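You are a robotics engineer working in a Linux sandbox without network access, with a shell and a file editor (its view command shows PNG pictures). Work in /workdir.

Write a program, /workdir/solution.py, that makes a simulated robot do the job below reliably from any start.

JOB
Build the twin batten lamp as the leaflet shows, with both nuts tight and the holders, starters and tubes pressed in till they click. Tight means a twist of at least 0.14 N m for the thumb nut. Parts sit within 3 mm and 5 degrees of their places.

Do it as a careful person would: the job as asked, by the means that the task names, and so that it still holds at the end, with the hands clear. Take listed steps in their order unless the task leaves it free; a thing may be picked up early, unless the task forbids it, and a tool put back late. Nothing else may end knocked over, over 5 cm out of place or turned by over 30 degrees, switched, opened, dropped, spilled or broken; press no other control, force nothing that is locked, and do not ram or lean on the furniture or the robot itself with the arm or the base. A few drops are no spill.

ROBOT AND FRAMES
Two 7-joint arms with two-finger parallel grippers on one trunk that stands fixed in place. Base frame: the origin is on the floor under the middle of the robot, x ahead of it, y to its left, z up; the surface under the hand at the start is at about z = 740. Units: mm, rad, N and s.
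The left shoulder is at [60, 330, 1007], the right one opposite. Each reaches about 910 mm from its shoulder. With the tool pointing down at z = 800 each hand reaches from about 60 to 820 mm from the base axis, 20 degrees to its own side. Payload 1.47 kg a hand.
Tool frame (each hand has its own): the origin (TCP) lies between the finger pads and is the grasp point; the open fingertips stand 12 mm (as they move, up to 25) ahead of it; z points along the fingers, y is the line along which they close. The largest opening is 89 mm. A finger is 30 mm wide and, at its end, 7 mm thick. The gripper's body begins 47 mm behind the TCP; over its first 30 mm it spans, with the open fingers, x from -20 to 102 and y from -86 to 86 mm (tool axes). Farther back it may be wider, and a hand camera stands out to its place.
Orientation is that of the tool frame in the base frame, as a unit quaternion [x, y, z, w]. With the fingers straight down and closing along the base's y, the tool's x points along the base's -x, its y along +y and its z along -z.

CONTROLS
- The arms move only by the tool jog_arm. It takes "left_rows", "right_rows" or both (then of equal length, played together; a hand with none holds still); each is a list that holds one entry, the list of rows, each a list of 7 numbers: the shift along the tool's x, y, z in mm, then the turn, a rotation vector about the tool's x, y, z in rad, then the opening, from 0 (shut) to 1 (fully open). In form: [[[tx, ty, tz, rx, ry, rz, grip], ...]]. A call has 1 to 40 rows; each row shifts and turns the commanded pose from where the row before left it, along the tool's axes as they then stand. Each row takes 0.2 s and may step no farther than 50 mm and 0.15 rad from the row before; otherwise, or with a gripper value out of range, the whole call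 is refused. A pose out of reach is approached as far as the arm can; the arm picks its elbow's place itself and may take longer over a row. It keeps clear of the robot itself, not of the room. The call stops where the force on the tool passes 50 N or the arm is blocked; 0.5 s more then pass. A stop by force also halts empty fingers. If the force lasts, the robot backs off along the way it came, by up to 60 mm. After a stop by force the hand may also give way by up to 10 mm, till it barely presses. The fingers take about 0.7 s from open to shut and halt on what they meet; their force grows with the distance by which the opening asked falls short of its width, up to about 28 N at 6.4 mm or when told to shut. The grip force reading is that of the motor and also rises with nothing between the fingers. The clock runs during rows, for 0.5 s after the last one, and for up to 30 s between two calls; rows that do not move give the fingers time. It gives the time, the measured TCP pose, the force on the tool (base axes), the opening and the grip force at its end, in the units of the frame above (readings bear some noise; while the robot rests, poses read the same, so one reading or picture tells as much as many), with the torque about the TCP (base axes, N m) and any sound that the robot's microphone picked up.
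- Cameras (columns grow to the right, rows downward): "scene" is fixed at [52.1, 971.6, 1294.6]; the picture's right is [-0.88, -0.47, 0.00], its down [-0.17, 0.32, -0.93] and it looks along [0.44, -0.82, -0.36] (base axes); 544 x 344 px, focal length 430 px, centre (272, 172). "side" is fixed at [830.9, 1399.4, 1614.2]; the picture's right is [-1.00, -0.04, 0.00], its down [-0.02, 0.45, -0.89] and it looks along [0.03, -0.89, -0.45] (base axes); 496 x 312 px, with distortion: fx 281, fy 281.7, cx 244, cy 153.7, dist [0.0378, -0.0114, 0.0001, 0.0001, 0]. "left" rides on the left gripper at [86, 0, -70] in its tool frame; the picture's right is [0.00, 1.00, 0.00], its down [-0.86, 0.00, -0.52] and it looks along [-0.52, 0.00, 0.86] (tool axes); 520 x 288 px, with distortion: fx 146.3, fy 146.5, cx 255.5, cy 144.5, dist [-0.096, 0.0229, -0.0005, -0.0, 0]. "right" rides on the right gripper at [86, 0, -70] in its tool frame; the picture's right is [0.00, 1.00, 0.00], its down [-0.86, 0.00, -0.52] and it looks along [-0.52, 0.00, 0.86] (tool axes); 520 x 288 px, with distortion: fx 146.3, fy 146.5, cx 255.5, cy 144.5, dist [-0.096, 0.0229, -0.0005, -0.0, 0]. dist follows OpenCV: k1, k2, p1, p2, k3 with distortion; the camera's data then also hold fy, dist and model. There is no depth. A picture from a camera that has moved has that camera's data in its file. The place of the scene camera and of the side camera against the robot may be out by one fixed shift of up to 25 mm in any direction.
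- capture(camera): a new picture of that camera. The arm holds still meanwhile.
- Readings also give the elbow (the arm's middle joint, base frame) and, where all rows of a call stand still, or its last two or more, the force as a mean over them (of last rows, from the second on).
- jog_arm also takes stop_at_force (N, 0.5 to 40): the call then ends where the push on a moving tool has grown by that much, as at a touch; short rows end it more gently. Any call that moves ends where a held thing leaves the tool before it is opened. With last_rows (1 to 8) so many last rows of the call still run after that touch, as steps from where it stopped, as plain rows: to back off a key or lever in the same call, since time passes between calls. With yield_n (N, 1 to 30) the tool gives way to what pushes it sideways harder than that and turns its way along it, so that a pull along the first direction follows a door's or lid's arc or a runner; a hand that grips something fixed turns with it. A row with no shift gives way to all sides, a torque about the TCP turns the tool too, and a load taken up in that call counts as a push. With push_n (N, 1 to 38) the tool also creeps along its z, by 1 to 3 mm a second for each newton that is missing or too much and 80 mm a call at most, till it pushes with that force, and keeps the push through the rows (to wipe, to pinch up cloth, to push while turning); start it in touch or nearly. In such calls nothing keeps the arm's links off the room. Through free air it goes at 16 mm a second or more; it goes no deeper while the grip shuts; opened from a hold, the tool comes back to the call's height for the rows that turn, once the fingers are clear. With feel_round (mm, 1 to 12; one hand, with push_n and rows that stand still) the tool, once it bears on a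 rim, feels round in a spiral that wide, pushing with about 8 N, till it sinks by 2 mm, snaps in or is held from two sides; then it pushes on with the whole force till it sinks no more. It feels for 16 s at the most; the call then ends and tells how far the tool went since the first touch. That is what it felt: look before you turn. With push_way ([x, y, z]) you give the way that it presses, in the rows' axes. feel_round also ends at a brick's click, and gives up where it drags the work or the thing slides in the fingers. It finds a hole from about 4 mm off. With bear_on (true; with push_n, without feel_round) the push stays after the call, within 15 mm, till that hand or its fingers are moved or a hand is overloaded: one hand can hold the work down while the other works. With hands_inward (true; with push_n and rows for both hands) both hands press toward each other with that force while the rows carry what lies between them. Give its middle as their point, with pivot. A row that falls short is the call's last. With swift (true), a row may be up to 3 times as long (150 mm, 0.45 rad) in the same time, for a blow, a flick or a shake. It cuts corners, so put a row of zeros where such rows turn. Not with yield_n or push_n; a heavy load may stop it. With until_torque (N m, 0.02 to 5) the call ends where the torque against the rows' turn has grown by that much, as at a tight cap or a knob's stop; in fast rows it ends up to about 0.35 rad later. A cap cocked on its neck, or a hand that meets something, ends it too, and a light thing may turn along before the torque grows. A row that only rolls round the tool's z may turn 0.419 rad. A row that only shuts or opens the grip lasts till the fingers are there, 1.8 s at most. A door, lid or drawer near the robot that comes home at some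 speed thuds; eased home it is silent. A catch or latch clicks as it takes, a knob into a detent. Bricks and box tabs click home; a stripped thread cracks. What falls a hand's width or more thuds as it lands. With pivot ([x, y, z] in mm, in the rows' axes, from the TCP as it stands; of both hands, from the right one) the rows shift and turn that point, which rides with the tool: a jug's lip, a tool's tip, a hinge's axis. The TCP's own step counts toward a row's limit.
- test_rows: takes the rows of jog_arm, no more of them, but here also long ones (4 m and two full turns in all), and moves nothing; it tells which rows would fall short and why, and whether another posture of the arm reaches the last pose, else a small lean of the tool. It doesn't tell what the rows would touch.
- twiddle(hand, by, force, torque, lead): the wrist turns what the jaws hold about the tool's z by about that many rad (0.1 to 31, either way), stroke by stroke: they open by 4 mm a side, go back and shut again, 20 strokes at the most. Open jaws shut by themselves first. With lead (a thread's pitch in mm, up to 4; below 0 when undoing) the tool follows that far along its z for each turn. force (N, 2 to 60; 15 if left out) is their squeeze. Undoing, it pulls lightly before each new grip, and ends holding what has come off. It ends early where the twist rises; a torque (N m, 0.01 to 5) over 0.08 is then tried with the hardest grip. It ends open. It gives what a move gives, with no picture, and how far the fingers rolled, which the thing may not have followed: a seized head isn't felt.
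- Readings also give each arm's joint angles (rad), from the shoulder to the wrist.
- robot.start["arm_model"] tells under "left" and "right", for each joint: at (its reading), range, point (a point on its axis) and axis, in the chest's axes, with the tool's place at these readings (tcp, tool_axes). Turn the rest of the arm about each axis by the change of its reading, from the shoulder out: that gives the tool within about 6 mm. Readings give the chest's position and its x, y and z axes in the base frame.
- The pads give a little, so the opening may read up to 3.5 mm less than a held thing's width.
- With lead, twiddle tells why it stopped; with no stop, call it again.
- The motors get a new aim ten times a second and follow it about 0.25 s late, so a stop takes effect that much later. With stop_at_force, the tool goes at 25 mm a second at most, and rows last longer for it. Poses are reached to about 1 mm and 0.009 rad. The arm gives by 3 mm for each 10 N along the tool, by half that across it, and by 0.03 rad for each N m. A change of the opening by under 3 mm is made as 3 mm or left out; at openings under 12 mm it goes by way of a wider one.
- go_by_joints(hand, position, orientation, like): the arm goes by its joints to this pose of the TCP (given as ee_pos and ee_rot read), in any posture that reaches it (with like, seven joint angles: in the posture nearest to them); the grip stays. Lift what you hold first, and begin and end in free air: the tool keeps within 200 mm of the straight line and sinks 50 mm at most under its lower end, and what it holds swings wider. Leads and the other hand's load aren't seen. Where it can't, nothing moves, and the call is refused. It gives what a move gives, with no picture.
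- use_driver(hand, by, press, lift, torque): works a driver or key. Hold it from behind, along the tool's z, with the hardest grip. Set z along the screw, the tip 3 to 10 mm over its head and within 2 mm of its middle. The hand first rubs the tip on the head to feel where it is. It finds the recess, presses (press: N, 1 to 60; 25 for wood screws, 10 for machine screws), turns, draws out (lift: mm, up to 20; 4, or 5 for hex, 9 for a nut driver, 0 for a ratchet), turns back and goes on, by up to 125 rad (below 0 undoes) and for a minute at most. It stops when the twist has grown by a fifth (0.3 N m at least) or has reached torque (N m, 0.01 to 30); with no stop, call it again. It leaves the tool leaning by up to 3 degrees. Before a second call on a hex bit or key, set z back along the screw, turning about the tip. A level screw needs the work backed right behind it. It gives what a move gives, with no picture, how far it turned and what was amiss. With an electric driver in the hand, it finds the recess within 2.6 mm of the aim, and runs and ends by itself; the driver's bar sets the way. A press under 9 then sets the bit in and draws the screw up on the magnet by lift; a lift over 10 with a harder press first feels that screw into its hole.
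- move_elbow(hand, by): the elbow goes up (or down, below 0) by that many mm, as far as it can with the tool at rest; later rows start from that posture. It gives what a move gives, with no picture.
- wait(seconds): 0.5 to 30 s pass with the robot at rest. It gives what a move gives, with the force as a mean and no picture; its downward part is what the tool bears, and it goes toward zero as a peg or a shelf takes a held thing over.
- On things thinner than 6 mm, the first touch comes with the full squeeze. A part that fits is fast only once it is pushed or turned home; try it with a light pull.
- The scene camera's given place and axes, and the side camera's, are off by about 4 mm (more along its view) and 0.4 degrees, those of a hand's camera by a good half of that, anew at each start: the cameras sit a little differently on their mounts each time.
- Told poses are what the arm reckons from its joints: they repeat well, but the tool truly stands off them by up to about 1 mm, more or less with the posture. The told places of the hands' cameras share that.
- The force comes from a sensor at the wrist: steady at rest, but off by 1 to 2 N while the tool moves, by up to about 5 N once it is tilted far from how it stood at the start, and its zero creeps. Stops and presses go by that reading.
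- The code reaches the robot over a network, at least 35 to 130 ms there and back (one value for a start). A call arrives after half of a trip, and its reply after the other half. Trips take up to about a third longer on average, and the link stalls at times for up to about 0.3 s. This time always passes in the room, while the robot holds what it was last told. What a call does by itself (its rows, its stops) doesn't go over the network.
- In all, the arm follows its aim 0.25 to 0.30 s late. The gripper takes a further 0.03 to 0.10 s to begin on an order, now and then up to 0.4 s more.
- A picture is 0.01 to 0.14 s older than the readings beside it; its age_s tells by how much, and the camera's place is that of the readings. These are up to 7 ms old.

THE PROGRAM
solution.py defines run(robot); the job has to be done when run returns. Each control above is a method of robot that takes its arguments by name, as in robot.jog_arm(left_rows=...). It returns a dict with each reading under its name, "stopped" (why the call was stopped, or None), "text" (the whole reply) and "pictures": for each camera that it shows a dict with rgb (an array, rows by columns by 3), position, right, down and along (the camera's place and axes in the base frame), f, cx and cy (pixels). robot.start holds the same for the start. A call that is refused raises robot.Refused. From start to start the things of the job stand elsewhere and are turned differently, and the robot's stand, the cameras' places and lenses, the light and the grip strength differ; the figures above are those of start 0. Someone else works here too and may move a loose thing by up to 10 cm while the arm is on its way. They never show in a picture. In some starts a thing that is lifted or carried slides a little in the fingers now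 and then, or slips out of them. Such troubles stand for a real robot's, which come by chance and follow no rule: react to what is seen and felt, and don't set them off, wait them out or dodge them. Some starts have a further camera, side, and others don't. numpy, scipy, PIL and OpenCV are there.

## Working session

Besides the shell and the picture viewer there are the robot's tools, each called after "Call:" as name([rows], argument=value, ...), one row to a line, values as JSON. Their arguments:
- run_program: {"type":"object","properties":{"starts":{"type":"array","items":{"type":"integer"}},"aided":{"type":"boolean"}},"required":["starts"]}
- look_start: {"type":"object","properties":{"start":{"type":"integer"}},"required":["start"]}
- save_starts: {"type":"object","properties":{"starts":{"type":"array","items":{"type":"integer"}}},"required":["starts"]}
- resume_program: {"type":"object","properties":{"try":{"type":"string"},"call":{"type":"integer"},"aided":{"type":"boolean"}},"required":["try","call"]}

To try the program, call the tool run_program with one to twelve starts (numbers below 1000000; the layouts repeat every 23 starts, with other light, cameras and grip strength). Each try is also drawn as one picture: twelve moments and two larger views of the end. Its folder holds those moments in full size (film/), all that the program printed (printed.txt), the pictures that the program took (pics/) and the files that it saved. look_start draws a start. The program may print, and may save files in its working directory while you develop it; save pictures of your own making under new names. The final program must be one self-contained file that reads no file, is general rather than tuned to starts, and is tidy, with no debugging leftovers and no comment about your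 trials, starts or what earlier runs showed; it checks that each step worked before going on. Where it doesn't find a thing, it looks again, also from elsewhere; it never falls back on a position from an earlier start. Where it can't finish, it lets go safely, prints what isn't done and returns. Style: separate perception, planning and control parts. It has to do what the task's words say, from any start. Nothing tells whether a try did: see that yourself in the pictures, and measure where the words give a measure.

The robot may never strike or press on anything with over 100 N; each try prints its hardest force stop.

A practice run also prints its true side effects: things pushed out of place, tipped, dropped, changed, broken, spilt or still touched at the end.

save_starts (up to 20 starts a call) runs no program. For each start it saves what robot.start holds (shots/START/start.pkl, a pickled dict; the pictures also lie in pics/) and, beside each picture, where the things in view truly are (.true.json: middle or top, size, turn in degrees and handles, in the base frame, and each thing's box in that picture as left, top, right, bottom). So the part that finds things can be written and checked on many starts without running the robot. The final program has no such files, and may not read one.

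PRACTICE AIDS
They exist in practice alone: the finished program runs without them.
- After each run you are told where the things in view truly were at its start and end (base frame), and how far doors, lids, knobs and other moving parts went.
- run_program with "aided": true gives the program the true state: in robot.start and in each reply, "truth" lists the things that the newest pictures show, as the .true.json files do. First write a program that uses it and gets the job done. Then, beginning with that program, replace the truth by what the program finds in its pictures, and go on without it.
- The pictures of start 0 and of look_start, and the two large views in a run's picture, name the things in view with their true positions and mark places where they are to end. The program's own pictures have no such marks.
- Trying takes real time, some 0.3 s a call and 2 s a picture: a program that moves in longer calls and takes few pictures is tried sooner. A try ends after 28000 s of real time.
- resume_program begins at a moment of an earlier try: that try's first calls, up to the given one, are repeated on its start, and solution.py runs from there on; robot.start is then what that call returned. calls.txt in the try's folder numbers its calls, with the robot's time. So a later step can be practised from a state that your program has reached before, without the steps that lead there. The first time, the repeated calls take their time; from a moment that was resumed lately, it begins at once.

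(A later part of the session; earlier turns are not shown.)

Call:
run_program(starts=[93,117,118,119,120,121,122,123,124,113,114,153])

```text
start 93: the program ran to its end; ended at 1363 s after 560 calls; force stops 0; side effects: none; picture: runs/025_start93/film.png
truly, at the start (base frame, mm): lamp driver middle [489.0, 355.0, 767.0], turned 57.0 degrees; thumb nut middle [663.0, 431.0, 763.0], turned 98.0 degrees; thumb nut middle [707.0, 319.0, 763.0], turned -171.0 degrees; tube holder middle [492.0, -163.0, 761.0], turned -96.0 degrees; tube holder middle [466.0, -55.0, 753.0], turned -180.0 degrees; tube holder middle [501.0, -259.0, 761.0], turned 146.0 degrees; tube holder middle [504.0, -322.0, 761.0], turned 153.0 degrees; starter middle [677.0, -371.0, 764.0], turned 116.0 degrees; starter middle [707.0, -312.0, 764.0], turned 92.0 degrees; light tube middle [718.0, 10.0, 770.0], turned -90.0 degrees; light tube middle [770.0, 10.0, 770.0], turned -90.0 degrees; batten tray middle [595.0, 10.0, 767.0], turned -90.0 degrees; batten kit board middle [650.0, 10.0, 755.0], turned -90.0 degrees
truly, at the end (base frame, mm): lamp driver middle [596.0, 10.0, 781.0], turned 90.0 degrees; thumb nut middle [596.0, 64.0, 790.0], turned 99.0 degrees; thumb nut middle [596.0, -44.0, 790.0], turned -127.0 degrees; tube holder middle [550.0, 163.0, 783.0], turned 89.0 degrees; tube holder middle [642.0, 163.0, 783.0], turned 89.0 degrees; tube holder middle [642.0, -143.0, 783.0], turned -91.0 degrees; tube holder middle [550.0, -143.0, 783.0], turned -90.0 degrees; starter middle [596.0, -102.0, 781.0], turned 90.0 degrees; starter middle [596.0, 122.0, 781.0], turned -90.0 degrees; light tube middle [550.0, 10.0, 795.0], turned -90.0 degrees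; light tube middle [642.0, 10.0, 795.0], turned -90.0 degrees
Fitted: lamp driver.
Fitted: thumb nut.
Fitted: thumb nut.
Fitted: tube holder.
Fitted: tube holder.
Fitted: tube holder.
Fitted: tube holder.
Fitted: starter.
Fitted: starter.
Fitted: light tube.
Fitted: light tube.
The lamp is built.

start 117: the program ran to its end; ended at 1346 s after 579 calls; force stops 0; side effects: none; picture: runs/025_start117/film.png
truly, at the start (base frame, mm): lamp driver middle [520.0, 282.0, 764.0], turned -120.0 degrees; thumb nut middle [785.0, 230.0, 764.0], turned -17.0 degrees; thumb nut middle [762.0, 314.0, 764.0], turned 101.0 degrees; tube holder middle [604.0, -413.0, 761.0], turned -16.0 degrees; tube holder middle [527.0, -102.0, 757.0], turned 180.0 degrees; tube holder middle [651.0, -334.0, 761.0], turned 16.0 degrees; tube holder middle [540.0, -353.0, 761.0], turned -128.0 degrees; starter middle [746.0, -240.0, 765.0], turned 169.0 degrees; starter middle [692.0, -191.0, 765.0], turned -152.0 degrees; light tube middle [768.0, 10.0, 770.0], turned -90.0 degrees; light tube middle [820.0, 10.0, 770.0], turned -90.0 degrees; batten tray middle [645.0, 10.0, 767.0], turned -90.0 degrees; batten kit board middle [700.0, 10.0, 755.0], turned -90.0 degrees
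truly, at the end (base frame, mm): lamp driver middle [646.0, 9.0, 781.0], turned 90.0 degrees; thumb nut middle [646.0, 64.0, 790.0], turned 64.0 degrees; thumb nut middle [646.0, -44.0, 790.0], turned 129.0 degrees; tube holder middle [600.0, -143.0, 783.0], turned -91.0 degrees; tube holder middle [600.0, 163.0, 783.0], turned 90.0 degrees; tube holder middle [692.0, -143.0, 783.0], turned -90.0 degrees; tube holder middle [692.0, 163.0, 783.0], turned 90.0 degrees; starter middle [646.0, 122.0, 781.0], turned -90.0 degrees; starter middle [646.0, -102.0, 781.0], turned -90.0 degrees; light tube middle [600.0, 10.0, 795.0], turned -90.0 degrees; light tube middle [692.0, 10.0, 795.0], turned -90.0 degrees
Fitted: lamp driver.
Fitted: thumb nut.
Setback: the thumb nut sits badly in the fingers.
Fitted: thumb nut.
Fitted: tube holder.
Fitted: tube holder.
Fitted: tube holder.
Fitted: tube holder.
Fitted: starter.
Fitted: starter.
Fitted: light tube.
Fitted: light tube.
The lamp is built.

start 118: the program ran to its end; ended at 1323 s after 558 calls; force stops 0; side effects: none; picture: runs/025_start118/film.png
truly, at the start (base frame, mm): lamp driver middle [543.0, 387.0, 767.0], turned 80.0 degrees; thumb nut middle [714.0, 392.0, 763.0], turned 164.0 degrees; thumb nut middle [716.0, 324.0, 763.0], turned 123.0 degrees; tube holder middle [549.0, 115.0, 761.0], turned 133.0 degrees; tube holder middle [512.0, -11.0, 752.0], turned -143.0 degrees; tube holder middle [567.0, -291.0, 761.0], turned -93.0 degrees; tube holder middle [640.0, -361.0, 761.0], turned -38.0 degrees; starter middle [652.0, -315.0, 764.0], turned 148.0 degrees; starter middle [652.0, -138.0, 764.0], turned 88.0 degrees; light tube middle [768.0, 60.0, 770.0], turned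 -90.0 degrees; light tube middle [820.0, 60.0, 770.0], turned -90.0 degrees; batten tray middle [645.0, 60.0, 767.0], turned -90.0 degrees; batten kit board middle [700.0, 60.0, 755.0], turned -90.0 degrees
truly, at the end (base frame, mm): lamp driver middle [646.0, 61.0, 781.0], turned -90.0 degrees; thumb nut middle [646.0, 114.0, 790.0], turned 50.0 degrees; thumb nut middle [646.0, 6.0, 790.0], turned 179.0 degrees; tube holder middle [692.0, -93.0, 783.0], turned -90.0 degrees; tube holder middle [600.0, 213.0, 783.0], turned 89.0 degrees; tube holder middle [600.0, -93.0, 783.0], turned -90.0 degrees; tube holder middle [692.0, 213.0, 783.0], turned 90.0 degrees; starter middle [646.0, 172.0, 781.0], turned -90.0 degrees; starter middle [646.0, -52.0, 781.0], turned -91.0 degrees; light tube middle [600.0, 60.0, 795.0], turned -90.0 degrees; light tube middle [692.0, 60.0, 795.0], turned -90.0 degrees
Fitted: lamp driver.
Fitted: thumb nut.
Fitted: thumb nut.
Fitted: tube holder.
Fitted: tube holder.
Fitted: tube holder.
Fitted: tube holder.
Fitted: starter.
Fitted: starter.
Fitted: light tube.
Fitted: light tube.
The lamp is built.

start 119: the program ran to its end; ended at 1614 s after 754 calls; force stops 0; side effects: none; picture: runs/025_start119/film.png
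truly, at the start (base frame, mm): lamp driver middle [449.0, 40.0, 759.0], turned -76.0 degrees; thumb nut middle [689.0, 266.0, 764.0], turned 80.0 degrees; thumb nut middle [663.0, 370.0, 764.0], turned 32.0 degrees; tube holder middle [459.0, -57.0, 747.0], turned -89.0 degrees; tube holder middle [519.0, -246.0, 761.0], turned 14.0 degrees; tube holder middle [452.0, -279.0, 747.0], turned 121.0 degrees; tube holder middle [456.0, -246.0, 747.0], turned 157.0 degrees; starter middle [609.0, -247.0, 765.0], turned 165.0 degrees; starter middle [717.0, -280.0, 765.0], turned 116.0 degrees; light tube middle [718.0, -40.0, 770.0], turned -90.0 degrees; light tube middle [770.0, -40.0, 770.0], turned -90.0 degrees; batten tray middle [595.0, -40.0, 767.0], turned -90.0 degrees; batten kit board middle [650.0, -40.0, 755.0], turned -90.0 degrees
truly, at the end (base frame, mm): lamp driver middle [596.0, -40.0, 781.0], turned 90.0 degrees; thumb nut middle [596.0, 14.0, 790.0], turned 96.0 degrees; thumb nut middle [596.0, -94.0, 790.0], turned 94.0 degrees; tube holder middle [550.0, 113.0, 783.0], turned 90.0 degrees; tube holder middle [550.0, -193.0, 783.0], turned -90.0 degrees; tube holder middle [642.0, 113.0, 783.0], turned 91.0 degrees; tube holder middle [642.0, -193.0, 783.0], turned -90.0 degrees; starter middle [596.0, 72.0, 781.0], turned -90.0 degrees; starter middle [596.0, -152.0, 781.0], turned 90.0 degrees; light tube middle [550.0, -40.0, 795.0], turned -90.0 degrees; light tube middle [642.0, -40.0, 795.0], turned -90.0 degrees
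Fitted: lamp driver.
Fitted: thumb nut.
Setback: the thumb nut does not go into its seat.
Fitted: thumb nut.
Fitted: tube holder.
Fitted: tube holder.
Fitted: tube holder.
Fitted: tube holder.
Setback: the right arm has no clear path.
Fitted: starter.
Fitted: starter.
Fitted: light tube.
Fitted: light tube.
The lamp is built.

start 120: the program ran to its end; ended at 1343 s after 555 calls; force stops 0; side effects: none; picture: runs/025_start120/film.png
truly, at the start (base frame, mm): lamp driver middle [540.0, 279.0, 767.0], turned 96.0 degrees; thumb nut middle [657.0, 317.0, 764.0], turned 104.0 degrees; thumb nut middle [723.0, 449.0, 764.0], turned 52.0 degrees; tube holder middle [508.0, -101.0, 747.0], turned -56.0 degrees; tube holder middle [544.0, -268.0, 761.0], turned 126.0 degrees; tube holder middle [557.0, -133.0, 761.0], turned -118.0 degrees; tube holder middle [624.0, -286.0, 761.0], turned -126.0 degrees; starter middle [708.0, -254.0, 765.0], turned 128.0 degrees; starter middle [749.0, -135.0, 765.0], turned 168.0 degrees; light tube middle [768.0, 110.0, 770.0], turned -90.0 degrees; light tube middle [820.0, 110.0, 770.0], turned -90.0 degrees; batten tray middle [645.0, 110.0, 767.0], turned -90.0 degrees
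truly, at the end (base frame, mm): lamp driver middle [646.0, 110.0, 781.0], turned 90.0 degrees; thumb nut middle [646.0, 56.0, 790.0], turned -121.0 degrees; thumb nut middle [646.0, 164.0, 790.0], turned 101.0 degrees; tube holder middle [600.0, 263.0, 783.0], turned 90.0 degrees; tube holder middle [600.0, -43.0, 783.0], turned -91.0 degrees; tube holder middle [692.0, 263.0, 783.0], turned 90.0 degrees; tube holder middle [692.0, -43.0, 783.0], turned -90.0 degrees; starter middle [646.0, 222.0, 781.0], turned 90.0 degrees; starter middle [646.0, -2.0, 781.0], turned 90.0 degrees; light tube middle [600.0, 110.0, 795.0], turned -90.0 degrees; light tube middle [692.0, 110.0, 795.0], turned 90.0 degrees
Fitted: lamp driver.
Fitted: thumb nut.
Fitted: thumb nut.
Fitted: tube holder.
Fitted: tube holder.
Fitted: tube holder.
Fitted: tube holder.
Fitted: starter.
Fitted: starter.
Fitted: light tube.
Fitted: light tube.
The lamp is built.

start 121: the program ran to its end; ended at 1327 s after 597 calls; force stops 0; side effects: none; picture: runs/025_start121/film.png
truly, at the start (base frame, mm): lamp driver middle [579.0, 493.0, 767.0], turned -177.0 degrees; thumb nut middle [747.0, 370.0, 763.0], turned 47.0 degrees; thumb nut middle [659.0, 381.0, 763.0], turned -177.0 degrees; tube holder middle [498.0, -327.0, 758.0], turned -90.0 degrees; tube holder middle [464.0, -241.0, 747.0], turned -43.0 degrees; tube holder middle [486.0, -106.0, 761.0], turned -173.0 degrees; tube holder middle [542.0, -346.0, 752.0], turned -95.0 degrees; starter middle [662.0, -165.0, 764.0], turned -155.0 degrees; starter middle [619.0, -240.0, 764.0], turned 36.0 degrees; light tube middle [718.0, 110.0, 770.0], turned -90.0 degrees; light tube middle [770.0, 110.0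, 770.0], turned -90.0 degrees; batten tray middle [595.0, 110.0, 767.0], turned -90.0 degrees; batten kit board middle [650.0, 110.0, 755.0], turned -90.0 degrees
truly, at the end (base frame, mm): lamp driver middle [596.0, 110.0, 781.0], turned 90.0 degrees; thumb nut middle [596.0, 56.0, 790.0], turned 171.0 degrees; thumb nut middle [596.0, 164.0, 790.0], turned 49.0 degrees; tube holder middle [642.0, -43.0, 783.0], turned -90.0 degrees; tube holder middle [642.0, 263.0, 783.0], turned 90.0 degrees; tube holder middle [550.0, 263.0, 783.0], turned 90.0 degrees; tube holder middle [550.0, -43.0, 783.0], turned -90.0 degrees; starter middle [596.0, -2.0, 781.0], turned -90.0 degrees; starter middle [596.0, 222.0, 781.0], turned -90.0 degrees; light tube middle [642.0, 110.0, 795.0], turned -90.0 degrees; light tube middle [550.0, 110.0, 795.0], turned -90.0 degrees
Fitted: lamp driver.
Fitted: thumb nut.
Fitted: thumb nut.
Fitted: tube holder.
Fitted: tube holder.
Fitted: tube holder.
Fitted: tube holder.
Fitted: starter.
Fitted: starter.
Fitted: light tube.
Fitted: light tube.
The lamp is built.

start 122: the program ran to its end; ended at 1456 s after 634 calls; force stops 0; side effects: none; picture: runs/025_start122/film.png
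truly, at the start (base frame, mm): lamp driver middle [561.0, 406.0, 767.0], turned 92.0 degrees; thumb nut middle [635.0, 418.0, 764.0], turned -176.0 degrees; thumb nut middle [705.0, 338.0, 764.0], turned 155.0 degrees; tube holder middle [588.0, -208.0, 761.0], turned -90.0 degrees; tube holder middle [507.0, -336.0, 761.0], turned 113.0 degrees; tube holder middle [443.0, -57.0, 747.0], turned -117.0 degrees; tube holder middle [496.0, -163.0, 761.0], turned -54.0 degrees; starter middle [718.0, -202.0, 765.0], turned 134.0 degrees; starter middle [677.0, -312.0, 765.0], turned 130.0 degrees; light tube middle [718.0, 60.0, 770.0], turned -90.0 degrees; light tube middle [770.0, 60.0, 770.0], turned -90.0 degrees; batten tray middle [595.0, 60.0, 767.0], turned -90.0 degrees; batten kit board middle [650.0, 60.0, 755.0], turned -90.0 degrees
truly, at the end (base frame, mm): lamp driver middle [595.0, 60.0, 781.0], turned 90.0 degrees; thumb nut middle [596.0, 114.0, 790.0], turned 46.0 degrees; thumb nut middle [595.0, 6.0, 790.0], turned -138.0 degrees; tube holder middle [642.0, 213.0, 783.0], turned 90.0 degrees; tube holder middle [550.0, -93.0, 783.0], turned -90.0 degrees; tube holder middle [642.0, -93.0, 783.0], turned 90.0 degrees; tube holder middle [550.0, 213.0, 782.0], turned 90.0 degrees; starter middle [596.0, 172.0, 781.0], turned 89.0 degrees; starter middle [595.0, -52.0, 781.0], turned 90.0 degrees; light tube middle [550.0, 60.0, 795.0], turned -90.0 degrees; light tube middle [642.0, 60.0, 795.0], turned -90.0 degrees
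Fitted: lamp driver.
Fitted: thumb nut.
Fitted: thumb nut.
Setback: the tube holder is not where it was.
Fitted: tube holder.
Fitted: tube holder.
Fitted: tube holder.
Fitted: tube holder.
Setback: the right hand lost its part.
Fitted: starter.
Fitted: starter.
Fitted: light tube.
Fitted: light tube.
The lamp is built.

start 123: the program ran to its end; ended at 1153 s after 521 calls; force stops 0; side effects: none; picture: runs/025_start123/film.png
truly, at the start (base frame, mm): lamp driver middle [455.0, 441.0, 767.0], turned -114.0 degrees; thumb nut middle [634.0, 463.0, 763.0], turned 142.0 degrees; thumb nut middle [678.0, 372.0, 763.0], turned 135.0 degrees; tube holder middle [417.0, -39.0, 747.0], turned -67.0 degrees; tube holder middle [429.0, 90.0, 759.0], turned -180.0 degrees; tube holder middle [543.0, -101.0, 761.0], turned -152.0 degrees; tube holder middle [534.0, -310.0, 761.0], turned -62.0 degrees; starter middle [557.0, -240.0, 764.0], turned 27.0 degrees; starter middle [583.0, -316.0, 764.0], turned 38.0 degrees; light tube middle [668.0, 110.0, 770.0], turned -90.0 degrees; light tube middle [720.0, 110.0, 770.0], turned -90.0 degrees; batten tray middle [545.0, 110.0, 767.0], turned -90.0 degrees; batten kit board middle [600.0, 110.0, 755.0], turned -90.0 degrees
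truly, at the end (base frame, mm): lamp driver middle [546.0, 110.0, 781.0], turned 90.0 degrees; thumb nut middle [546.0, 164.0, 790.0], turned 35.0 degrees; thumb nut middle [546.0, 56.0, 790.0], turned -175.0 degrees; tube holder middle [592.0, 263.0, 783.0], turned 90.0 degrees; tube holder middle [500.0, 263.0, 782.0], turned 90.0 degrees; tube holder middle [592.0, -43.0, 783.0], turned -90.0 degrees; tube holder middle [500.0, -43.0, 783.0], turned -91.0 degrees; starter middle [545.0, 222.0, 781.0], turned -90.0 degrees; starter middle [546.0, -2.0, 781.0], turned -90.0 degrees; light tube middle [500.0, 110.0, 795.0], turned -90.0 degrees; light tube middle [592.0, 110.0, 795.0], turned -90.0 degrees
Fitted: lamp driver.
Fitted: thumb nut.
Fitted: thumb nut.
Fitted: tube holder.
Fitted: tube holder.
Fitted: tube holder.
Fitted: tube holder.
Fitted: starter.
Fitted: starter.
Fitted: light tube.
Fitted: light tube.
The lamp is built.

start 124: the program ran to its end; ended at 1197 s after 544 calls; force stops 0; side effects: none; picture: runs/025_start124/film.png
truly, at the start (base frame, mm): lamp driver middle [556.0, 326.0, 767.0], turned -105.0 degrees; thumb nut middle [730.0, 292.0, 763.0], turned 6.0 degrees; thumb nut middle [647.0, 254.0, 763.0], turned -172.0 degrees; tube holder middle [497.0, -117.0, 761.0], turned -163.0 degrees; tube holder middle [459.0, -185.0, 752.0], turned -179.0 degrees; tube holder middle [525.0, -412.0, 761.0], turned -141.0 degrees; tube holder middle [467.0, -235.0, 747.0], turned -75.0 degrees; starter middle [736.0, -306.0, 764.0], turned -139.0 degrees; starter middle [596.0, -365.0, 764.0], turned 77.0 degrees; light tube middle [718.0, 10.0, 770.0], turned -90.0 degrees; light tube middle [770.0, 10.0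, 770.0], turned -90.0 degrees; batten tray middle [595.0, 10.0, 767.0], turned -90.0 degrees; batten kit board middle [650.0, 10.0, 755.0], turned -90.0 degrees
truly, at the end (base frame, mm): lamp driver middle [595.0, 11.0, 781.0], turned 90.0 degrees; thumb nut middle [595.0, -44.0, 790.0], turned -126.0 degrees; thumb nut middle [595.0, 64.0, 790.0], turned 90.0 degrees; tube holder middle [550.0, 163.0, 782.0], turned 89.0 degrees; tube holder middle [549.0, -143.0, 783.0], turned 89.0 degrees; tube holder middle [642.0, -143.0, 783.0], turned -90.0 degrees; tube holder middle [642.0, 163.0, 783.0], turned 90.0 degrees; starter middle [595.0, -102.0, 781.0], turned 90.0 degrees; starter middle [595.0, 122.0, 781.0], turned -90.0 degrees; light tube middle [549.0, 10.0, 795.0], turned -90.0 degrees; light tube middle [641.0, 10.0, 795.0], turned -90.0 degrees
Fitted: lamp driver.
Fitted: thumb nut.
Fitted: thumb nut.
Fitted: tube holder.
Fitted: tube holder.
Fitted: tube holder.
Fitted: tube holder.
Fitted: starter.
Fitted: starter.
Fitted: light tube.
Fitted: light tube.
The lamp is built.

start 113: the program ran to its end; ended at 1285 s after 587 calls; force stops 0; side effects: none; picture: runs/025_start113/film.png
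truly, at the start (base frame, mm): lamp driver middle [521.0, 327.0, 767.0], turned -101.0 degrees; thumb nut middle [614.0, 473.0, 764.0], turned -56.0 degrees; thumb nut middle [639.0, 390.0, 764.0], turned 25.0 degrees; tube holder middle [509.0, -313.0, 761.0], turned -128.0 degrees; tube holder middle [593.0, -338.0, 761.0], turned -52.0 degrees; tube holder middle [455.0, -45.0, 747.0], turned 166.0 degrees; tube holder middle [500.0, -271.0, 761.0], turned -152.0 degrees; starter middle [700.0, -188.0, 765.0], turned 99.0 degrees; starter middle [748.0, -234.0, 765.0], turned -106.0 degrees; light tube middle [718.0, 60.0, 770.0], turned -90.0 degrees; light tube middle [770.0, 60.0, 770.0], turned -90.0 degrees; batten tray middle [595.0, 60.0, 767.0], turned -90.0 degrees; batten kit board middle [650.0, 60.0, 755.0], turned -90.0 degrees
truly, at the end (base frame, mm): lamp driver middle [596.0, 60.0, 781.0], turned 90.0 degrees; thumb nut middle [596.0, 114.0, 790.0], turned 50.0 degrees; thumb nut middle [596.0, 6.0, 790.0], turned -126.0 degrees; tube holder middle [642.0, -93.0, 783.0], turned -90.0 degrees; tube holder middle [550.0, -93.0, 783.0], turned -90.0 degrees; tube holder middle [550.0, 213.0, 783.0], turned 90.0 degrees; tube holder middle [642.0, 213.0, 783.0], turned 90.0 degrees; starter middle [596.0, -52.0, 781.0], turned -89.0 degrees; starter middle [596.0, 172.0, 781.0], turned -91.0 degrees; light tube middle [550.0, 60.0, 795.0], turned -90.0 degrees; light tube middle [642.0, 60.0, 795.0], turned -90.0 degrees
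Fitted: lamp driver.
Fitted: thumb nut.
Fitted: thumb nut.
Fitted: tube holder.
Fitted: tube holder.
Fitted: tube holder.
Fitted: tube holder.
Setback: the starter is not where it was.
Fitted: starter.
Setback: the starter sits badly in the fingers.
Fitted: starter.
Fitted: light tube.
Fitted: light tube.
The lamp is built.

start 114: the program ran to its end; ended at 1355 s after 579 calls; force stops 0; side effects: none; picture: runs/025_start114/film.png
truly, at the start (base frame, mm): lamp driver middle [486.0, 346.0, 767.0], turned -73.0 degrees; thumb nut middle [674.0, 248.0, 764.0], turned -127.0 degrees; thumb nut middle [598.0, 436.0, 762.0], turned 131.0 degrees; tube holder middle [492.0, -77.0, 761.0], turned 170.0 degrees; tube holder middle [515.0, -396.0, 761.0], turned -95.0 degrees; tube holder middle [456.0, -283.0, 747.0], turned -53.0 degrees; tube holder middle [463.0, -204.0, 747.0], turned -105.0 degrees; starter middle [621.0, -203.0, 765.0], turned -170.0 degrees; starter middle [686.0, -332.0, 765.0], turned 174.0 degrees; light tube middle [718.0, 10.0, 770.0], turned -90.0 degrees; light tube middle [770.0, 10.0, 770.0], turned -90.0 degrees; batten tray middle [595.0, 10.0, 767.0], turned -90.0 degrees; batten kit board middle [650.0, 10.0, 755.0], turned -90.0 degrees
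truly, at the end (base frame, mm): lamp driver middle [596.0, 9.0, 781.0], turned 90.0 degrees; thumb nut middle [595.0, -45.0, 790.0], turned -125.0 degrees; thumb nut middle [595.0, 63.0, 790.0], turned 103.0 degrees; tube holder middle [549.0, -144.0, 783.0], turned -90.0 degrees; tube holder middle [642.0, 162.0, 783.0], turned 90.0 degrees; tube holder middle [550.0, 162.0, 782.0], turned 90.0 degrees; tube holder middle [641.0, -144.0, 783.0], turned -90.0 degrees; starter middle [595.0, 121.0, 781.0], turned 90.0 degrees; starter middle [595.0, -103.0, 781.0], turned -90.0 degrees; light tube middle [549.0, 9.0, 795.0], turned -90.0 degrees; light tube middle [641.0, 9.0, 795.0], turned -90.0 degrees
Fitted: lamp driver.
Fitted: thumb nut.
Fitted: thumb nut.
Fitted: tube holder.
Fitted: tube holder.
Fitted: tube holder.
Fitted: tube holder.
Fitted: starter.
Fitted: starter.
Fitted: light tube.
Fitted: light tube.
The lamp is built.

start 153: the program ran to its end; ended at 1338 s after 583 calls; force stops 0; side effects: none; picture: runs/025_start153/film.png
truly, at the start (base frame, mm): lamp driver middle [514.0, 426.0, 767.0], turned -75.0 degrees; thumb nut middle [727.0, 294.0, 763.0], turned 8.0 degrees; thumb nut middle [679.0, 385.0, 763.0], turned -139.0 degrees; tube holder middle [541.0, -258.0, 761.0], turned 110.0 degrees; tube holder middle [428.0, -207.0, 758.0], turned -180.0 degrees; tube holder middle [463.0, -163.0, 761.0], turned -102.0 degrees; tube holder middle [440.0, -325.0, 761.0], turned 140.0 degrees; starter middle [572.0, -297.0, 764.0], turned 20.0 degrees; starter middle [575.0, -148.0, 764.0], turned 77.0 degrees; light tube middle [668.0, 60.0, 770.0], turned -90.0 degrees; light tube middle [720.0, 60.0, 770.0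], turned -90.0 degrees; batten tray middle [545.0, 60.0, 767.0], turned -90.0 degrees; batten kit board middle [600.0, 60.0, 755.0], turned -90.0 degrees
truly, at the end (base frame, mm): lamp driver middle [546.0, 59.0, 781.0], turned 90.0 degrees; thumb nut middle [546.0, 114.0, 790.0], turned 47.0 degrees; thumb nut middle [546.0, 6.0, 790.0], turned -128.0 degrees; tube holder middle [592.0, -94.0, 783.0], turned -90.0 degrees; tube holder middle [500.0, 212.0, 783.0], turned 90.0 degrees; tube holder middle [592.0, 212.0, 783.0], turned 90.0 degrees; tube holder middle [500.0, -94.0, 783.0], turned -91.0 degrees; starter middle [546.0, -52.0, 781.0], turned 93.0 degrees; starter middle [546.0, 172.0, 781.0], turned -90.0 degrees; light tube middle [592.0, 59.0, 795.0], turned -90.0 degrees; light tube middle [500.0, 60.0, 795.0], turned -90.0 degrees
Fitted: lamp driver.
Fitted: thumb nut.
Fitted: thumb nut.
Fitted: tube holder.
Fitted: tube holder.
Fitted: tube holder.
Fitted: tube holder.
Fitted: starter.
Fitted: starter.
Fitted: light tube.
Fitted: light tube.
The lamp is built.
```

```bash
cd /workdir && md5sum solution.py && grep -n -i -E "holder" solution.py | head -80; ls runs/025_start122 runs/025_start122/film; ls dev
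```

```text
6262a6052b40256c331ea91e3b66fc72  solution.py
1:"""Builds the twin batten lamp in the leaflet's order: driver, nuts, holders, starters, tubes.
244:def holder_shape():
335:    """Holds a holder from end to end, by its tenon and one prong, where its sides are barred."""
410:HOLDER = Kind("tube holder", holder_shape(), "cream",
778:    if kind is TUBE:    # one that falls between the holders comes to rest in them
1600:        scene, kinds = self.scene, (TUBE, DRIVER, NUT, STARTER, HOLDER)
1692:           HOLDER: Entry(9, -2, 7.9, 1.0, 34, (0, 13, 0)),
1901:STEPS = (DRIVER, NUT, HOLDER, STARTER, TUBE)
1902:CLIPPED = (HOLDER, STARTER, TUBE)
runs/025_start122:
calls.txt
film
film.png
pics
printed.txt
solution.py

runs/025_start122/film:
00_0s.png
01_38s.png
02_64s.png
03_106s.png
04_169s.png
05_211s.png
06_402s.png
07_589s.png
08_811s.png
09_1158s.png
10_1284s.png
11_1456s.png
at.py
base.py
base2.py
cam.py
cams0.pkl
caps.py
cl.sh
drop.py
dv.py
e1.py
e2.py
e3.py
e4.py
e5.py
e6.py
e_drop.py
e_inject.py
ed.py
fake.py
final.sh
fix0.pkl
h.py
hook.py
layouts.pkl
lint.py
mk_close.py
mk_layouts.py
mk_paths.py
moved.py
p.sh
pre.py
show.py
sm.py
solution_run022.py
st.py
t_cal.py
t_cal2.py
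t_cal3.py
t_clear.py
t_close.py
t_drop.py
t_false.py
t_g.py
t_g2.py
t_g3.py
t_hand.py
t_kin.py
t_loc.py
t_m.py
t_m2.py
t_mid.py
t_one.py
t_path1.py
t_paths.py
t_plan.py
t_room.py
t_room2.py
t_sur.py
t_tilt.py
t_tube.py
t_yaw.py
t_yaw2.py
v0.py
x.sh
```

View /workdir/runs/025_start122/film.png

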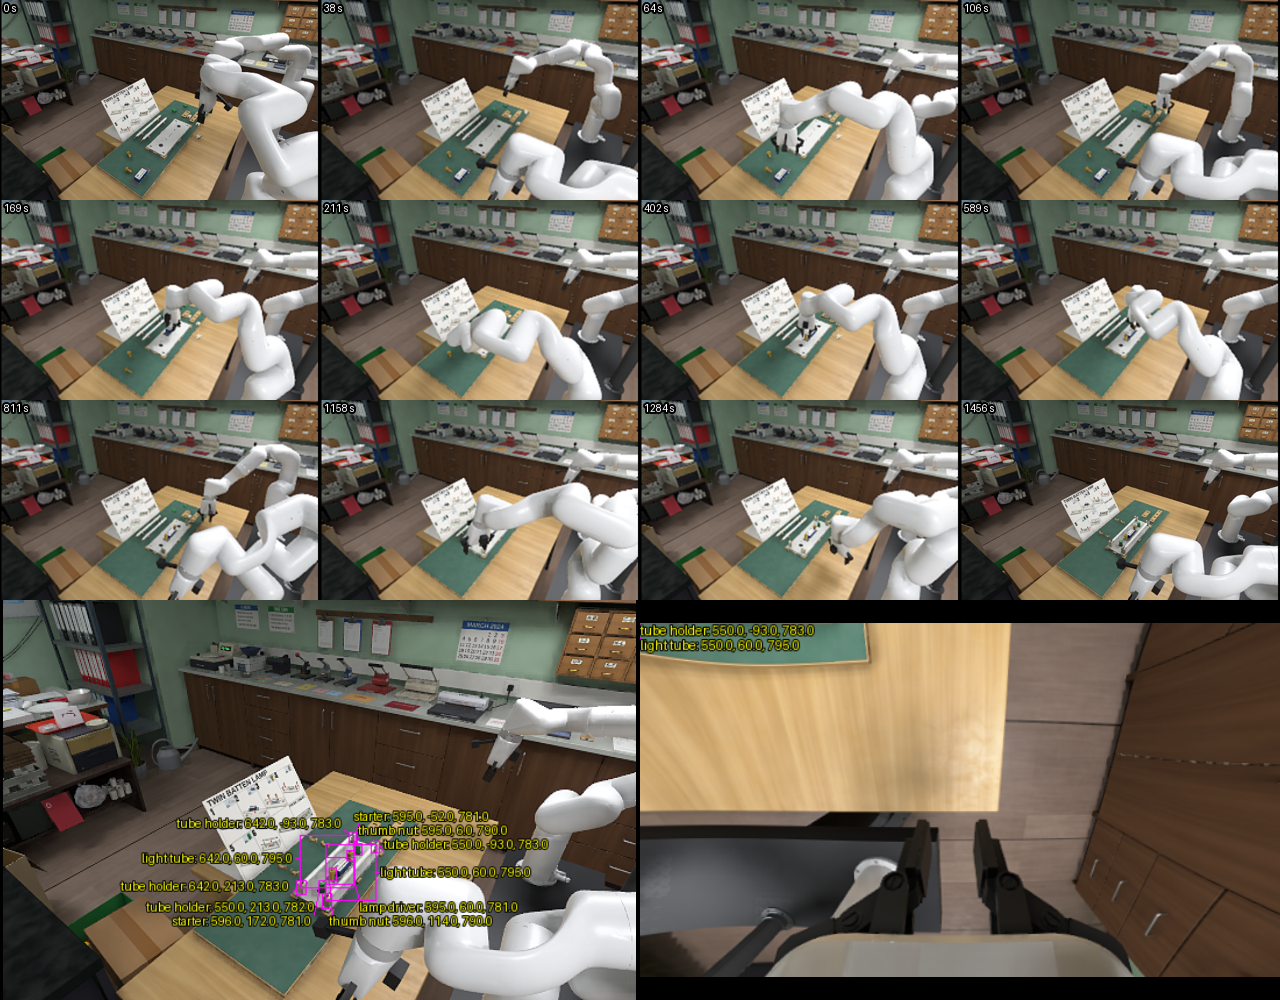

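```bash
cd /workdir && sed -n 225,275p solution.py; sed -n 395,470p solution.py; ls runs/025_start122/pics | tail -40; cat runs/025_start122/printed.txt | head -30; head -5 runs/025_start122/calls.txt
```

```text
def turned(profile, tone="pale", x=0.0, y=0.0):
    """A body of revolution about z from (radius, height) pairs."""
    return Solid(np.vstack([circle(radius, z, x, y) for radius, z in profile]), tone)


# ======================================================================================
# The kit and the hand. A part's frame has its z along the way in which it is fitted.
# The tray's frame lies in the middle of its top, with y along it and x toward the tubes.
# ======================================================================================

SLOT_X, SLOT_Y, SOCKET_Y, STUD_Y = 46.0, 153.0, 112.0, 54.0
STUD_TOP, FLANGE_TOP = 12.0, 3.0
BOARD_TOP, TABLE_TOP = -14.0, -28.0
LEAFLET = pose((225, 0, TABLE_TOP), turn(Y, rad(33)))
OPEN = 88.7


def holder_shape():
    tenon = Solid(np.vstack([rectangle(7, 4, 0), rectangle(7, 4, -7), rectangle(5.6, 2.6, -9)]))
    side = ((3.8, 23), (3.8, 34), (6.4, 38), (12, 38), (12, 23))
    prongs = [Solid([(s * x, y, z) for y in (-7, 7) for x, z in side]) for s in (1, -1)]
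    tops = [Mark(rectangle(2.8, 7, 38, x=s * 9.2), dark=False) for s in (1, -1)]
    contact = Mark(rectangle(3.7, 4.2, 24), dark=False, tone="brass")
    return Shape([block(12, 7, 0, 23.5), tenon] + prongs, tops + [contact], faceted=True)


def starter_shape():
    pins = [turned([(1.4, 0), (1.4, -6), (0.6, -8)], x=s * 6.35) for s in (1, -1)]
    top, line = Mark(circle(10, 34), dark=False), Mark(rectangle(8, 1.3, 34), tone="green")
    return Shape([turned([(10.5, 0), (10.5, 33), (9.5, 34)], "green")] + pins, [top, line])


def nut_shape():
    bore = Mark(circle(2.7, 38), tone="brass")
    return Shape([turned([(5.8, 0), (5.8, 26)], "brass"), turned([(10.8, 26), (10.8, 38)], "brass")], [bore])


def driver_shape():
    holes = [Mark(circle(3.2, FLANGE_TOP, y=s * STUD_Y)) for s in (1, -1)]
    label = Mark(rectangle(15, 31, 26), dark=False)
    case = Solid(np.vstack([rectangle(17.7, 34, z) for z in (1, 25)] + [rectangle(16.7, 33, 26)]), "blue")
    return Shape([block(18, 64, 0, FLANGE_TOP), case], holes + [label], spacing=2.5, faceted=True)


def tube_shape():
    pieces = [turned([(8, -133), (8, 133)])]
    for s in (1, -1):
        pieces += [turned([(7.5, s * 133), (7.5, s * 145)]), turned([(3, s * 145), (3, s * 157)], "brass")]
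    return Shape([Solid(p.corners[:, [0, 2, 1]], p.tone) for p in pieces], spacing=3)
        return apply(self.pose, self.kind.middle)

    @property
    def cover(self):
        return self.kind.shape.solids, self.pose

    def boxes(self):
        return [Box(self.pose, s.corners.min(axis=0), s.corners.max(axis=0)) for s in self.kind.shape.solids]


TRAY = tray_shape()
DRIVER = Kind("lamp driver", driver_shape(), "blue", [(0, 0, 0)], [Z],
              [Pinch(X, 36, patch((0, 0), (-14, 14), (8, 24)), 0.45)])
NUT = Kind("thumb nut", nut_shape(), "brass", [(0, s * STUD_Y, FLANGE_TOP) for s in (-1, 1)],
           [unit((0, 1, 0.18)), -Z, Z], [Pinch(X, 22, patch((0, 0), (-2.5, 2.5), (26, 37)), 0.8)], Z)
HOLDER = Kind("tube holder", holder_shape(), "cream",
              [(i * SLOT_X, j * SLOT_Y, 0) for j in (1, -1) for i in (1, -1)], [Y, X, -Z],
              [Pinch(X, 24, patch((0, 0), (-6, 6), (8, 36)), 0.28),
               Pinch(Y, 14, patch((-10, 10), (0, 0), (8, 36)), 0.28)]
              + [end_pinch(side, rad(skew)) for side in (1, -1) for skew in (0, 7, 14, 21, 28)])
STARTER = Kind("starter", starter_shape(), "green", [(0, s * SOCKET_Y, 0) for s in (1, -1)],
               [Y, -Z], [Pinch(X, 21, patch((0, 0), (-2.5, 2.5), (12, 32)), 0.5)], Z)
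TUBE = Kind("light tube", tube_shape(), "white", [(s * SLOT_X, 0, 27) for s in (1, -1)],
            [Z], [Pinch(X, 16, patch((0, 0), (y - 12, y + 12), (-2.5, 2.5)), 0.7, abs(abs(y) - 50) / 25)
                  for y in (-83, -50, 0, 50, 83)], Y)


@dataclass(eq=False)
class Scene:
    """What is known of the bench: the tray, the kit board round it, and the parts."""
    tray: np.ndarray
    board: np.ndarray    # the pose that the tray has in the middle of its cradle
    loose: list = field(default_factory=list)
    fitted: list = field(default_factory=list)
    failed: list = field(default_factory=list)    # tool poses of the grasps that came to nothing

    def free_seats(self, kind):
        return [seat for seat in kind.seats if not any(p.kind is kind and p.seat == seat for p in self.fitted)]

    def missing(self, kind):
        return len(self.free_seats(kind)) - sum(part.kind is kind for part in self.loose)

    def without(self, part):
        """The scene as it is once a loose part has been taken out of it."""
        return replace(self, loose=[other for other in self.loose if other is not part])

    def things(self):
        """Boxes round the racks, tube stands, cradle, tray, studs, leaflet and parts."""
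        on_board = [((-62, -386, -60), (-30, -214, -2)), ((10, -325, -60), (46, -235, -2)),
                    ((-72, -12, -60), (72, 12, -4)), ((-12, -180, -60), (12, 180, -4))]
        on_board += [((107, y - 6, -60), (191, y + 6, 2)) for y in (-90, 90)]
        on_board += [((x - 15, y - 15, -60), (x + 15, y + 15, -4)) for x in (-57, 57) for y in (-165, 165)]
        on_tray = [((-64, -172, -60), (64, 172, 0))]
        on_tray += [((-3, y - 3, 0), (3, y + 3, STUD_TOP)) for y in (-STUD_Y, STUD_Y)]
        return ([Box(self.board, *b) for b in on_board] + [Box(self.tray, *b) for b in on_tray]
                + [Box(self.board @ LEAFLET, (0, -280, 0), (150, 280, 325))]
                + [box for part in self.loose + self.fitted for box in part.boxes()])

    def boxes(self):
        """Everything that is in the way: the table, the board and the things on them."""
        return [Box(self.board, (-2000, -2000, -500), (2000, 2000, TABLE_TOP)),
                Box(self.board, (-110, -430, -60), (220, 430, BOARD_TOP))] + self.things()

    def ground(self, points):
        """The height of the table, board or tray under each point."""
        x, y, _ = np.moveaxis(apply(inverse(self.board), points), -1, 0)
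        level = np.where((-110 < x) & (x < 220) & (np.abs(y) < 430), BOARD_TOP, TABLE_TOP)
        return self.board[2, 3] + np.where((np.abs(x) < 64) & (np.abs(y) < 172), 0, level)

    def over_tray(self, point, margin=12):
        return bool(np.all(np.abs(apply(inverse(self.tray), point)[:2]) < np.add((64, 172), margin)))

    def on_bench(self, point):
        """Whether a point is over the table, before the leaflet, and not too near the robot's trunk."""
        x, y, _ = apply(inverse(self.board), point)
        return -350 < x < 300 and abs(y) < 630 and np.linalg.norm(point[:2]) > 270
585_left.json
585_left.png
603_left.json
603_left.png
605_left.json
605_left.png
608_left.json
608_left.png
621_left.json
621_left.png
623_left.json
623_left.png
625_left.json
625_left.png
627_left.json
627_left.png
630_left.json
630_left.png
635_left.json
635_left.png
638_left.json
638_left.png
652_left.json
652_left.png
654_left.json
654_left.png
656_left.json
656_left.png
658_left.json
658_left.png
661_left.json
661_left.png
667_left.json
667_left.png
670_left.json
670_left.png
682_left.json
682_left.png
684_left.json
684_left.png
Fitted: lamp driver.
Fitted: thumb nut.
Fitted: thumb nut.
Setback: the tube holder is not where it was.
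Fitted: tube holder.
Fitted: tube holder.
Fitted: tube holder.
Fitted: tube holder.
Setback: the right hand lost its part.
Fitted: starter.
Fitted: starter.
Fitted: light tube.
Fitted: light tube.
The lamp is built.
1 3.4 s go_by_joints
2 7.5 s go_by_joints
3 7.6 s capture
4 10.6 s go_by_joints
5 10.6 s capture
```

```bash
cd /workdir && sed -n 1680,2009p solution.py
```

```text
class Entry:
    """How a part goes into its seat; heights are those over its seated pose."""
    rim: float              # where it bears if it misses
    lowest: float           # between these it has gone in
    highest: float
    play: float             # how far aside it may be for that
    push: float             # N with which the hand then presses it home
    beside: tuple = None    # the way to a level face next to the seat, on which its height can be felt


ENTRIES = {DRIVER: Entry(STUD_TOP, -6, 4, 0.7, 8),
           NUT: Entry(STUD_TOP - FLANGE_TOP, 3.3, 6.5, 0.5, 0, (12.5, 0, 0)),
           HOLDER: Entry(9, -2, 7.9, 1.0, 34, (0, 13, 0)),
           STARTER: Entry(8, -2, 4.5, 0.7, 30, (0, 7, 0)),
           TUBE: Entry(17, -6, 9, 1.2, 34)}


class Handling:
    """Carries out one transfer, and checks each step of it."""

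    def __init__(self, cell, transfer):
        self.cell, self.scene, self.arm = cell, cell.scene, transfer.arm
        self.part, self.grasp, self.goal, self.seat = transfer.part, transfer.grasp, transfer.goal, transfer.seat
        self.kind, self.hold, self.entry = self.part.kind, self.grasp.hold, ENTRIES[self.part.kind]
        self.home = cell.link.clicks + 1
        self.headroom = 2 * APPROACH if self.kind is TUBE else APPROACH    # a long part may come to hang askew

    @property
    def held(self):
        return Part(self.kind, self.arm.pose @ inverse(self.hold))

    def carry_out(self):
        self.cell.engage(self.arm)
        self.scene.failed.append(self.part.pose @ self.hold)
        self.pick()
        try:
            self.arm.shift((self.headroom + 5) * Z)
            self.check_grip()
            if self.seat:
                self.fit()
            else:
                self.lay_down(self.scene.tray @ self.goal)
        except Setback:
            self.put_back()
            raise
        self.scene.failed.pop()

    def pick(self):
        arm, part, tool = self.arm, self.part, self.part.pose @ self.hold
        arm.set_opening(self.grasp.opening)
        arm.travel(tool @ pose(-APPROACH * Z), self.cell.boxes(arm), tool)
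        place, score = glimpse(part, arm.look(), self.scene)
        if score < 0.3:
            raise Setback(f"the {self.kind.name} is not where it was")
        tool = place @ self.hold
        if not arm.move(tool, step=5, force=6):
            if gap_between(arm.pose, tool)[0] > 3:
                arm.move(arm.aim @ pose(-20 * Z))
                raise Setback(f"the fingers do not get round the {self.kind.name}")
            arm.move(arm.aim @ pose(-0.8 * Z))
        arm.set_opening(0)
        self.hold = shifted(self.hold, self.hold[:3, :3] @ (apply(inverse(tool), arm.pose[:3, 3]) * (1, 0, 1)))
        if abs(arm.opening - self.grasp.width) > 3.5:
            arm.set_opening(max(self.grasp.opening, arm.opening + 4))
            raise Setback(f"the fingers missed the {self.kind.name}")

    def check_grip(self):
        if abs(self.arm.opening - self.grasp.width) > 4:
            raise Setback(f"the {self.kind.name} has slipped")

    def carry(self, place, by):
        """Brings the part to a pose near its place."""
        tool = place @ self.hold
        carried = apply(inverse(self.hold), self.kind.shape.skin)
        self.arm.travel(shifted(tool, by), self.cell.boxes(self.arm, self.part), tool, carried)
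        self.check_grip()

    def let_go(self):
        """Opens a little and rises along the faces of the pads, so that they do not catch the part."""
        self.arm.set_opening(self.arm.opening + RELEASE)
        closing = self.arm.aim[:3, 1]
        self.arm.shift(75 * unit(Z - closing * closing[2]), step=15)

    def lay_down(self, place):
        self.carry(place, 45 * Z)
        if not (self.arm.lower(36, step=5) or self.arm.lower(20, step=1.5)):
            raise Setback(f"there is nothing to lay the {self.kind.name} on")
        self.part.pose = place
        self.let_go()

    def put_back(self):
        if self.arm.grip == 0:
            self.arm.set_opening(0)
            self.arm.shift(30 * Z)
            if abs(self.arm.opening - self.grasp.width) < 4:
                self.lay_down(self.part.pose)

    def fit(self):
        link, part = self.cell.link, self.part
        for _ in range(2):
            self.measure_hold()
            place = self.hover()
            if self.enter(place):
                break
            self.arm.shift(40 * Z, step=10)
        else:
            raise Setback(f"the {self.kind.name} does not go into its seat")
        self.arm.press(self.entry.push, self.home)
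        part.pose, part.seat = self.scene.tray @ self.goal, self.seat
        self.scene.loose.remove(part)
        self.scene.fitted.append(part)
        self.let_go()
        part.fast = link.clicks >= self.home or self.kind is DRIVER

    def measure_hold(self):
        """Sees how the part sits in the fingers, if it can against a plain piece of the tray."""
        place, boxes = self.scene.tray @ self.goal, self.scene.without(self.part).boxes()
        sight = place[:3, 3] - (place @ self.hold @ self.arm.camera.mount)[:3, 3]
        plain = apply(self.scene.tray, np.copysign((40, 105, 0), self.seat) * [(1, 1, 1), (-1, 1, 1)])
        ways = plain - place[:3, 3] + 60 * sight / sight[2] if self.entry.beside else []
        ways = [way for way in ways if reaches(self.arm, shifted(place @ self.hold, way), boxes)]
        self.carry(place, ways[0] if ways else self.headroom * Z)
        hold, score = gauge(self.kind, self.arm.look(), self.hold)
        room = placing_room((place @ hold)[None], self.grasp.width, boxes)[0]
        slide = gap_between(inverse(self.hold), inverse(hold))[0]
        if score < np.interp(slide, (2, 8), (0.35, 0.5)) or room < 0 or not reaches(self.arm, place @ hold, boxes):
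            raise Setback(f"the {self.kind.name} sits badly in the fingers")
        self.hold = hold

    def hover(self):
        """Brings the part close over its seat; gives the seat's pose as it is seen from there."""
        tool = self.scene.tray @ self.goal @ self.hold
        self.arm.move(shifted(tool, (self.arm.aim[2, 3] - tool[2, 3]) * Z))
        if not self.arm.move(shifted(tool, (self.entry.rim + 10) * Z), step=5, force=6):
            raise Setback(f"something is in the way of the {self.kind.name}")
        return self.cell.tray_in(self.arm.look(), [self.held]) @ self.goal

    def touch(self, place, aside):
        """Lowers the part, that far aside of its place, till it touches; gives its offset from the place."""
        start = shifted(place @ self.hold, aside + (self.entry.rim + 4) * Z)
        rise = start[2, 3] - self.arm.aim[2, 3]
        if rise > 0:
            self.arm.shift(rise * Z, step=4)
        self.arm.move(shifted(start, max(-rise, 0) * Z), step=3)
        self.arm.lower(self.entry.rim + 12 + max(-rise, 0))
        self.check_grip()
        return self.held.pose[:3, 3] - place[:3, 3]

    def feel_level(self, place):
        """Touches down beside the seat, which tells how far along the line of sight the part is held."""
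        outward = self.scene.tray[:3, :3] @ np.copysign(self.entry.beside, self.seat)
        tools = np.array([shifted(place @ self.hold, side) for side in (-outward, outward)])
        inner, outer = hand_room(tools, self.grasp.width, self.scene.without(self.part).boxes())
        side = -outward if inner >= min(outer, 3) else outward
        too_high = self.touch(place, side)[2] + self.kind.shape.corners[:, 2].min()
        eye = (self.hold @ self.arm.camera.mount)[:3, 3]
        self.hold = shifted(self.hold, too_high * eye / eye[2])

    def enter(self, place):
        """Feels for the seat by light touches; tells whether the part has gone in."""
        entry, misses, drift = self.entry, [], np.zeros(3)
        if entry.beside:
            self.feel_level(place)
        for _ in range(16):
            aim = plan_probe(misses, entry.play) - drift
            offset = self.touch(place, aim)
            if entry.highest < offset[2] < entry.rim - 0.45:    # it bears on the chamfer
                self.arm.press(11, self.home)
            if entry.lowest < self.held.pose[2, 3] - place[2, 3] < entry.highest:
                return True
            misses.append(offset * (1, 1, 0))
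            drift += 0.6 * (misses[-1] - aim - drift)
        return False


def come_down_on(cell, point, opening, roll_room=0.0):
    """Brings a hand upright over a point of the tray; gives the arm and the pose with its fingertips there."""
    plan = plan_from_above(cell.arms.values(), apply(cell.scene.tray, point), opening, cell.scene.boxes(), roll_room)
    if plan is None:
        raise Setback("no hand gets over the part")
    arm, tool = plan
    cell.engage(arm).set_opening(opening)
    arm.travel(shifted(tool, 40 * Z), cell.boxes(arm), tool)
    return arm, cell.tray_in(arm.look()) @ inverse(cell.scene.tray) @ tool


def tighten(cell, nut):
    """Runs a nut down its stud till the twist rises, and tries it again to see that it stays."""
    arm, tool = come_down_on(cell, np.add(nut.seat, 32 * Z), 40, roll_room=1.0)
    if not arm.move(tool, step=5, force=6):
        raise Setback("the fingers do not get round the thumb nut")
    for _ in range(8):
        reading = cell.link.call("twiddle", hand=arm.name, by=31, force=15, torque=TIGHT, lead=0.8)
        arm.aim, arm.grip = arm.pose, arm.opening
        nut.fast = "torque asked" in (reading["stopped"] or "") and abs(reading["fingers rolled"]) < 0.5
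        if nut.fast:
            break
    arm.set_opening(40)
    arm.shift(50 * Z, step=15)


def press_home(cell, part):
    """Presses on a part with shut fingers, where it has not clicked in the hand."""
    top, home = part.kind.shape.corners[:, 2].max(), cell.link.clicks + 1
    for along in (110, -110) if part.kind is TUBE else (0, 0):
        arm, tool = come_down_on(cell, np.add(part.seat, (0, along, top)), 0)
        arm.move(shifted(tool, 14 * Z), step=5, force=TOUCH)
        arm.lower(20)
        if arm.pose[2, 3] - tool[2, 3] < ENTRIES[part.kind].highest + 2:    # or else it bears on the rim
            arm.press(43, home)
        proud = arm.pose[2, 3] - tool[2, 3]
        arm.shift(45 * Z, step=15)
        if cell.link.clicks >= home:
            break
    part.fast = cell.link.clicks >= home or proud < 0.8


# ======================================================================================
# The job, in the leaflet's order
# ======================================================================================

STEPS = (DRIVER, NUT, HOLDER, STARTER, TUBE)
CLIPPED = (HOLDER, STARTER, TUBE)
PATIENCE = 12    # setbacks in a row after which a step is given up
SETBACKS = (Setback, ValueError, cv2.error)    # the last two: a fit or plan that has nothing to go by


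class Job:
    def __init__(self, robot):
        self.cell = Workcell(robot)

    def persist(self, action, *arguments):
        """Repeats an action, after a new look round, till it works out."""
        for attempt in range(PATIENCE):
            try:
                if attempt:
                    self.recover()
                return action(*arguments)
            except SETBACKS as setback:
                note(f"Setback: {setback}.")
        raise Setback("too many setbacks in a row")

    def recover(self):
        for arm in self.cell.arms.values():
            self.cell.free(arm)
        if self.cell.surveys:
            self.cell.survey()

    def build(self):
        self.persist(self.cell.calibrate)
        self.persist(self.cell.survey)
        if any(map(self.cell.scene.missing, STEPS)):
            self.persist(self.cell.survey)
        while self.undone():
            self.persist(self.advance)

    def undone(self):
        """For each step that is not complete, in their order, how many parts it lacks."""
        scene = self.cell.scene
        done = [part.kind for part in scene.fitted if part.checked] if scene else []
        lacking = {kind: len(kind.seats) - done.count(kind) for kind in STEPS}
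        return {kind: count for kind, count in lacking.items() if count}

    def advance(self):
        """Brings the next part into its seat, and makes it fast there."""
        kind, fitted = next(iter(self.undone())), self.cell.scene.fitted
        for _ in range(5):
            part = next((part for part in fitted if part.kind is kind and not part.checked), None)
            if part:
                self.secure(part)
                return self.count_clicks()
            Handling(self.cell, self.next_transfer(kind)).carry_out()
        raise Setback(f"no {kind.name} comes to lie as needed")

    def next_transfer(self, kind):
        """Chooses a part, looks at it afresh and plans for it as it then lies."""
        scene, arms = self.cell.scene, list(self.cell.arms.values())
        parts = [part for part in scene.loose if part.kind is kind]
        if not parts:
            raise Setback(f"no {kind.name} is to be seen")
        while choice := parts and plan_next(arms, parts, scene):
            if not self.cell.inspect(choice.part, choice.arm):
                raise Setback(f"the {choice.part.kind.name} is not where it was")
            wanted = [choice.part] if choice.part in parts else parts
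            transfer = plan_next(arms, wanted, scene)
            if transfer and transfer.part is choice.part:
                return transfer
            parts = [part for part in parts if part not in wanted]
        raise Setback(f"the fingers can get at no {kind.name}")

    def secure(self, part):
        self.cell.check(part)
        if not part.fast:
            (tighten if part.kind is NUT else press_home)(self.cell, part)
            self.cell.check(part)
        if not part.fast:
            part.balks += 1
            if part.balks > 1 and part.kind in CLIPPED:
                self.cell.scene.count_as_loose(part)
            raise Setback(f"the {part.kind.name} is not fast")
        part.checked = True
        note(f"Fitted: {part.kind.name}.")

    def count_clicks(self):
        """Has all clipped parts gone over again if a catch was heard to let go."""
        link, clipped = self.cell.link, [part for part in self.cell.scene.fitted if part.kind in CLIPPED]
        if all(part.checked for part in clipped) and link.clicks < len(clipped):
            link.clicks = len(clipped)
            for part in clipped:
                part.fast = part.checked = False

    def finish(self):
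        """Lets go, takes the hands away and tells what is not done."""
        for action, arm in itertools.product((self.cell.free, self.cell.park), self.cell.arms.values()):
            try:
                action(arm)
            except SETBACKS as setback:
                note(f"Setback: {setback}.")
        undone = [f"{count} x {kind.name}" for kind, count in self.undone().items()]
        note(f"Not done: {', '.join(undone)}." if undone else "The lamp is built.")


def run(robot):
    job = Job(robot)
    try:
        job.build()
    except SETBACKS as setback:
        note(f"Giving up: {setback}.")
    finally:
        job.finish()
```

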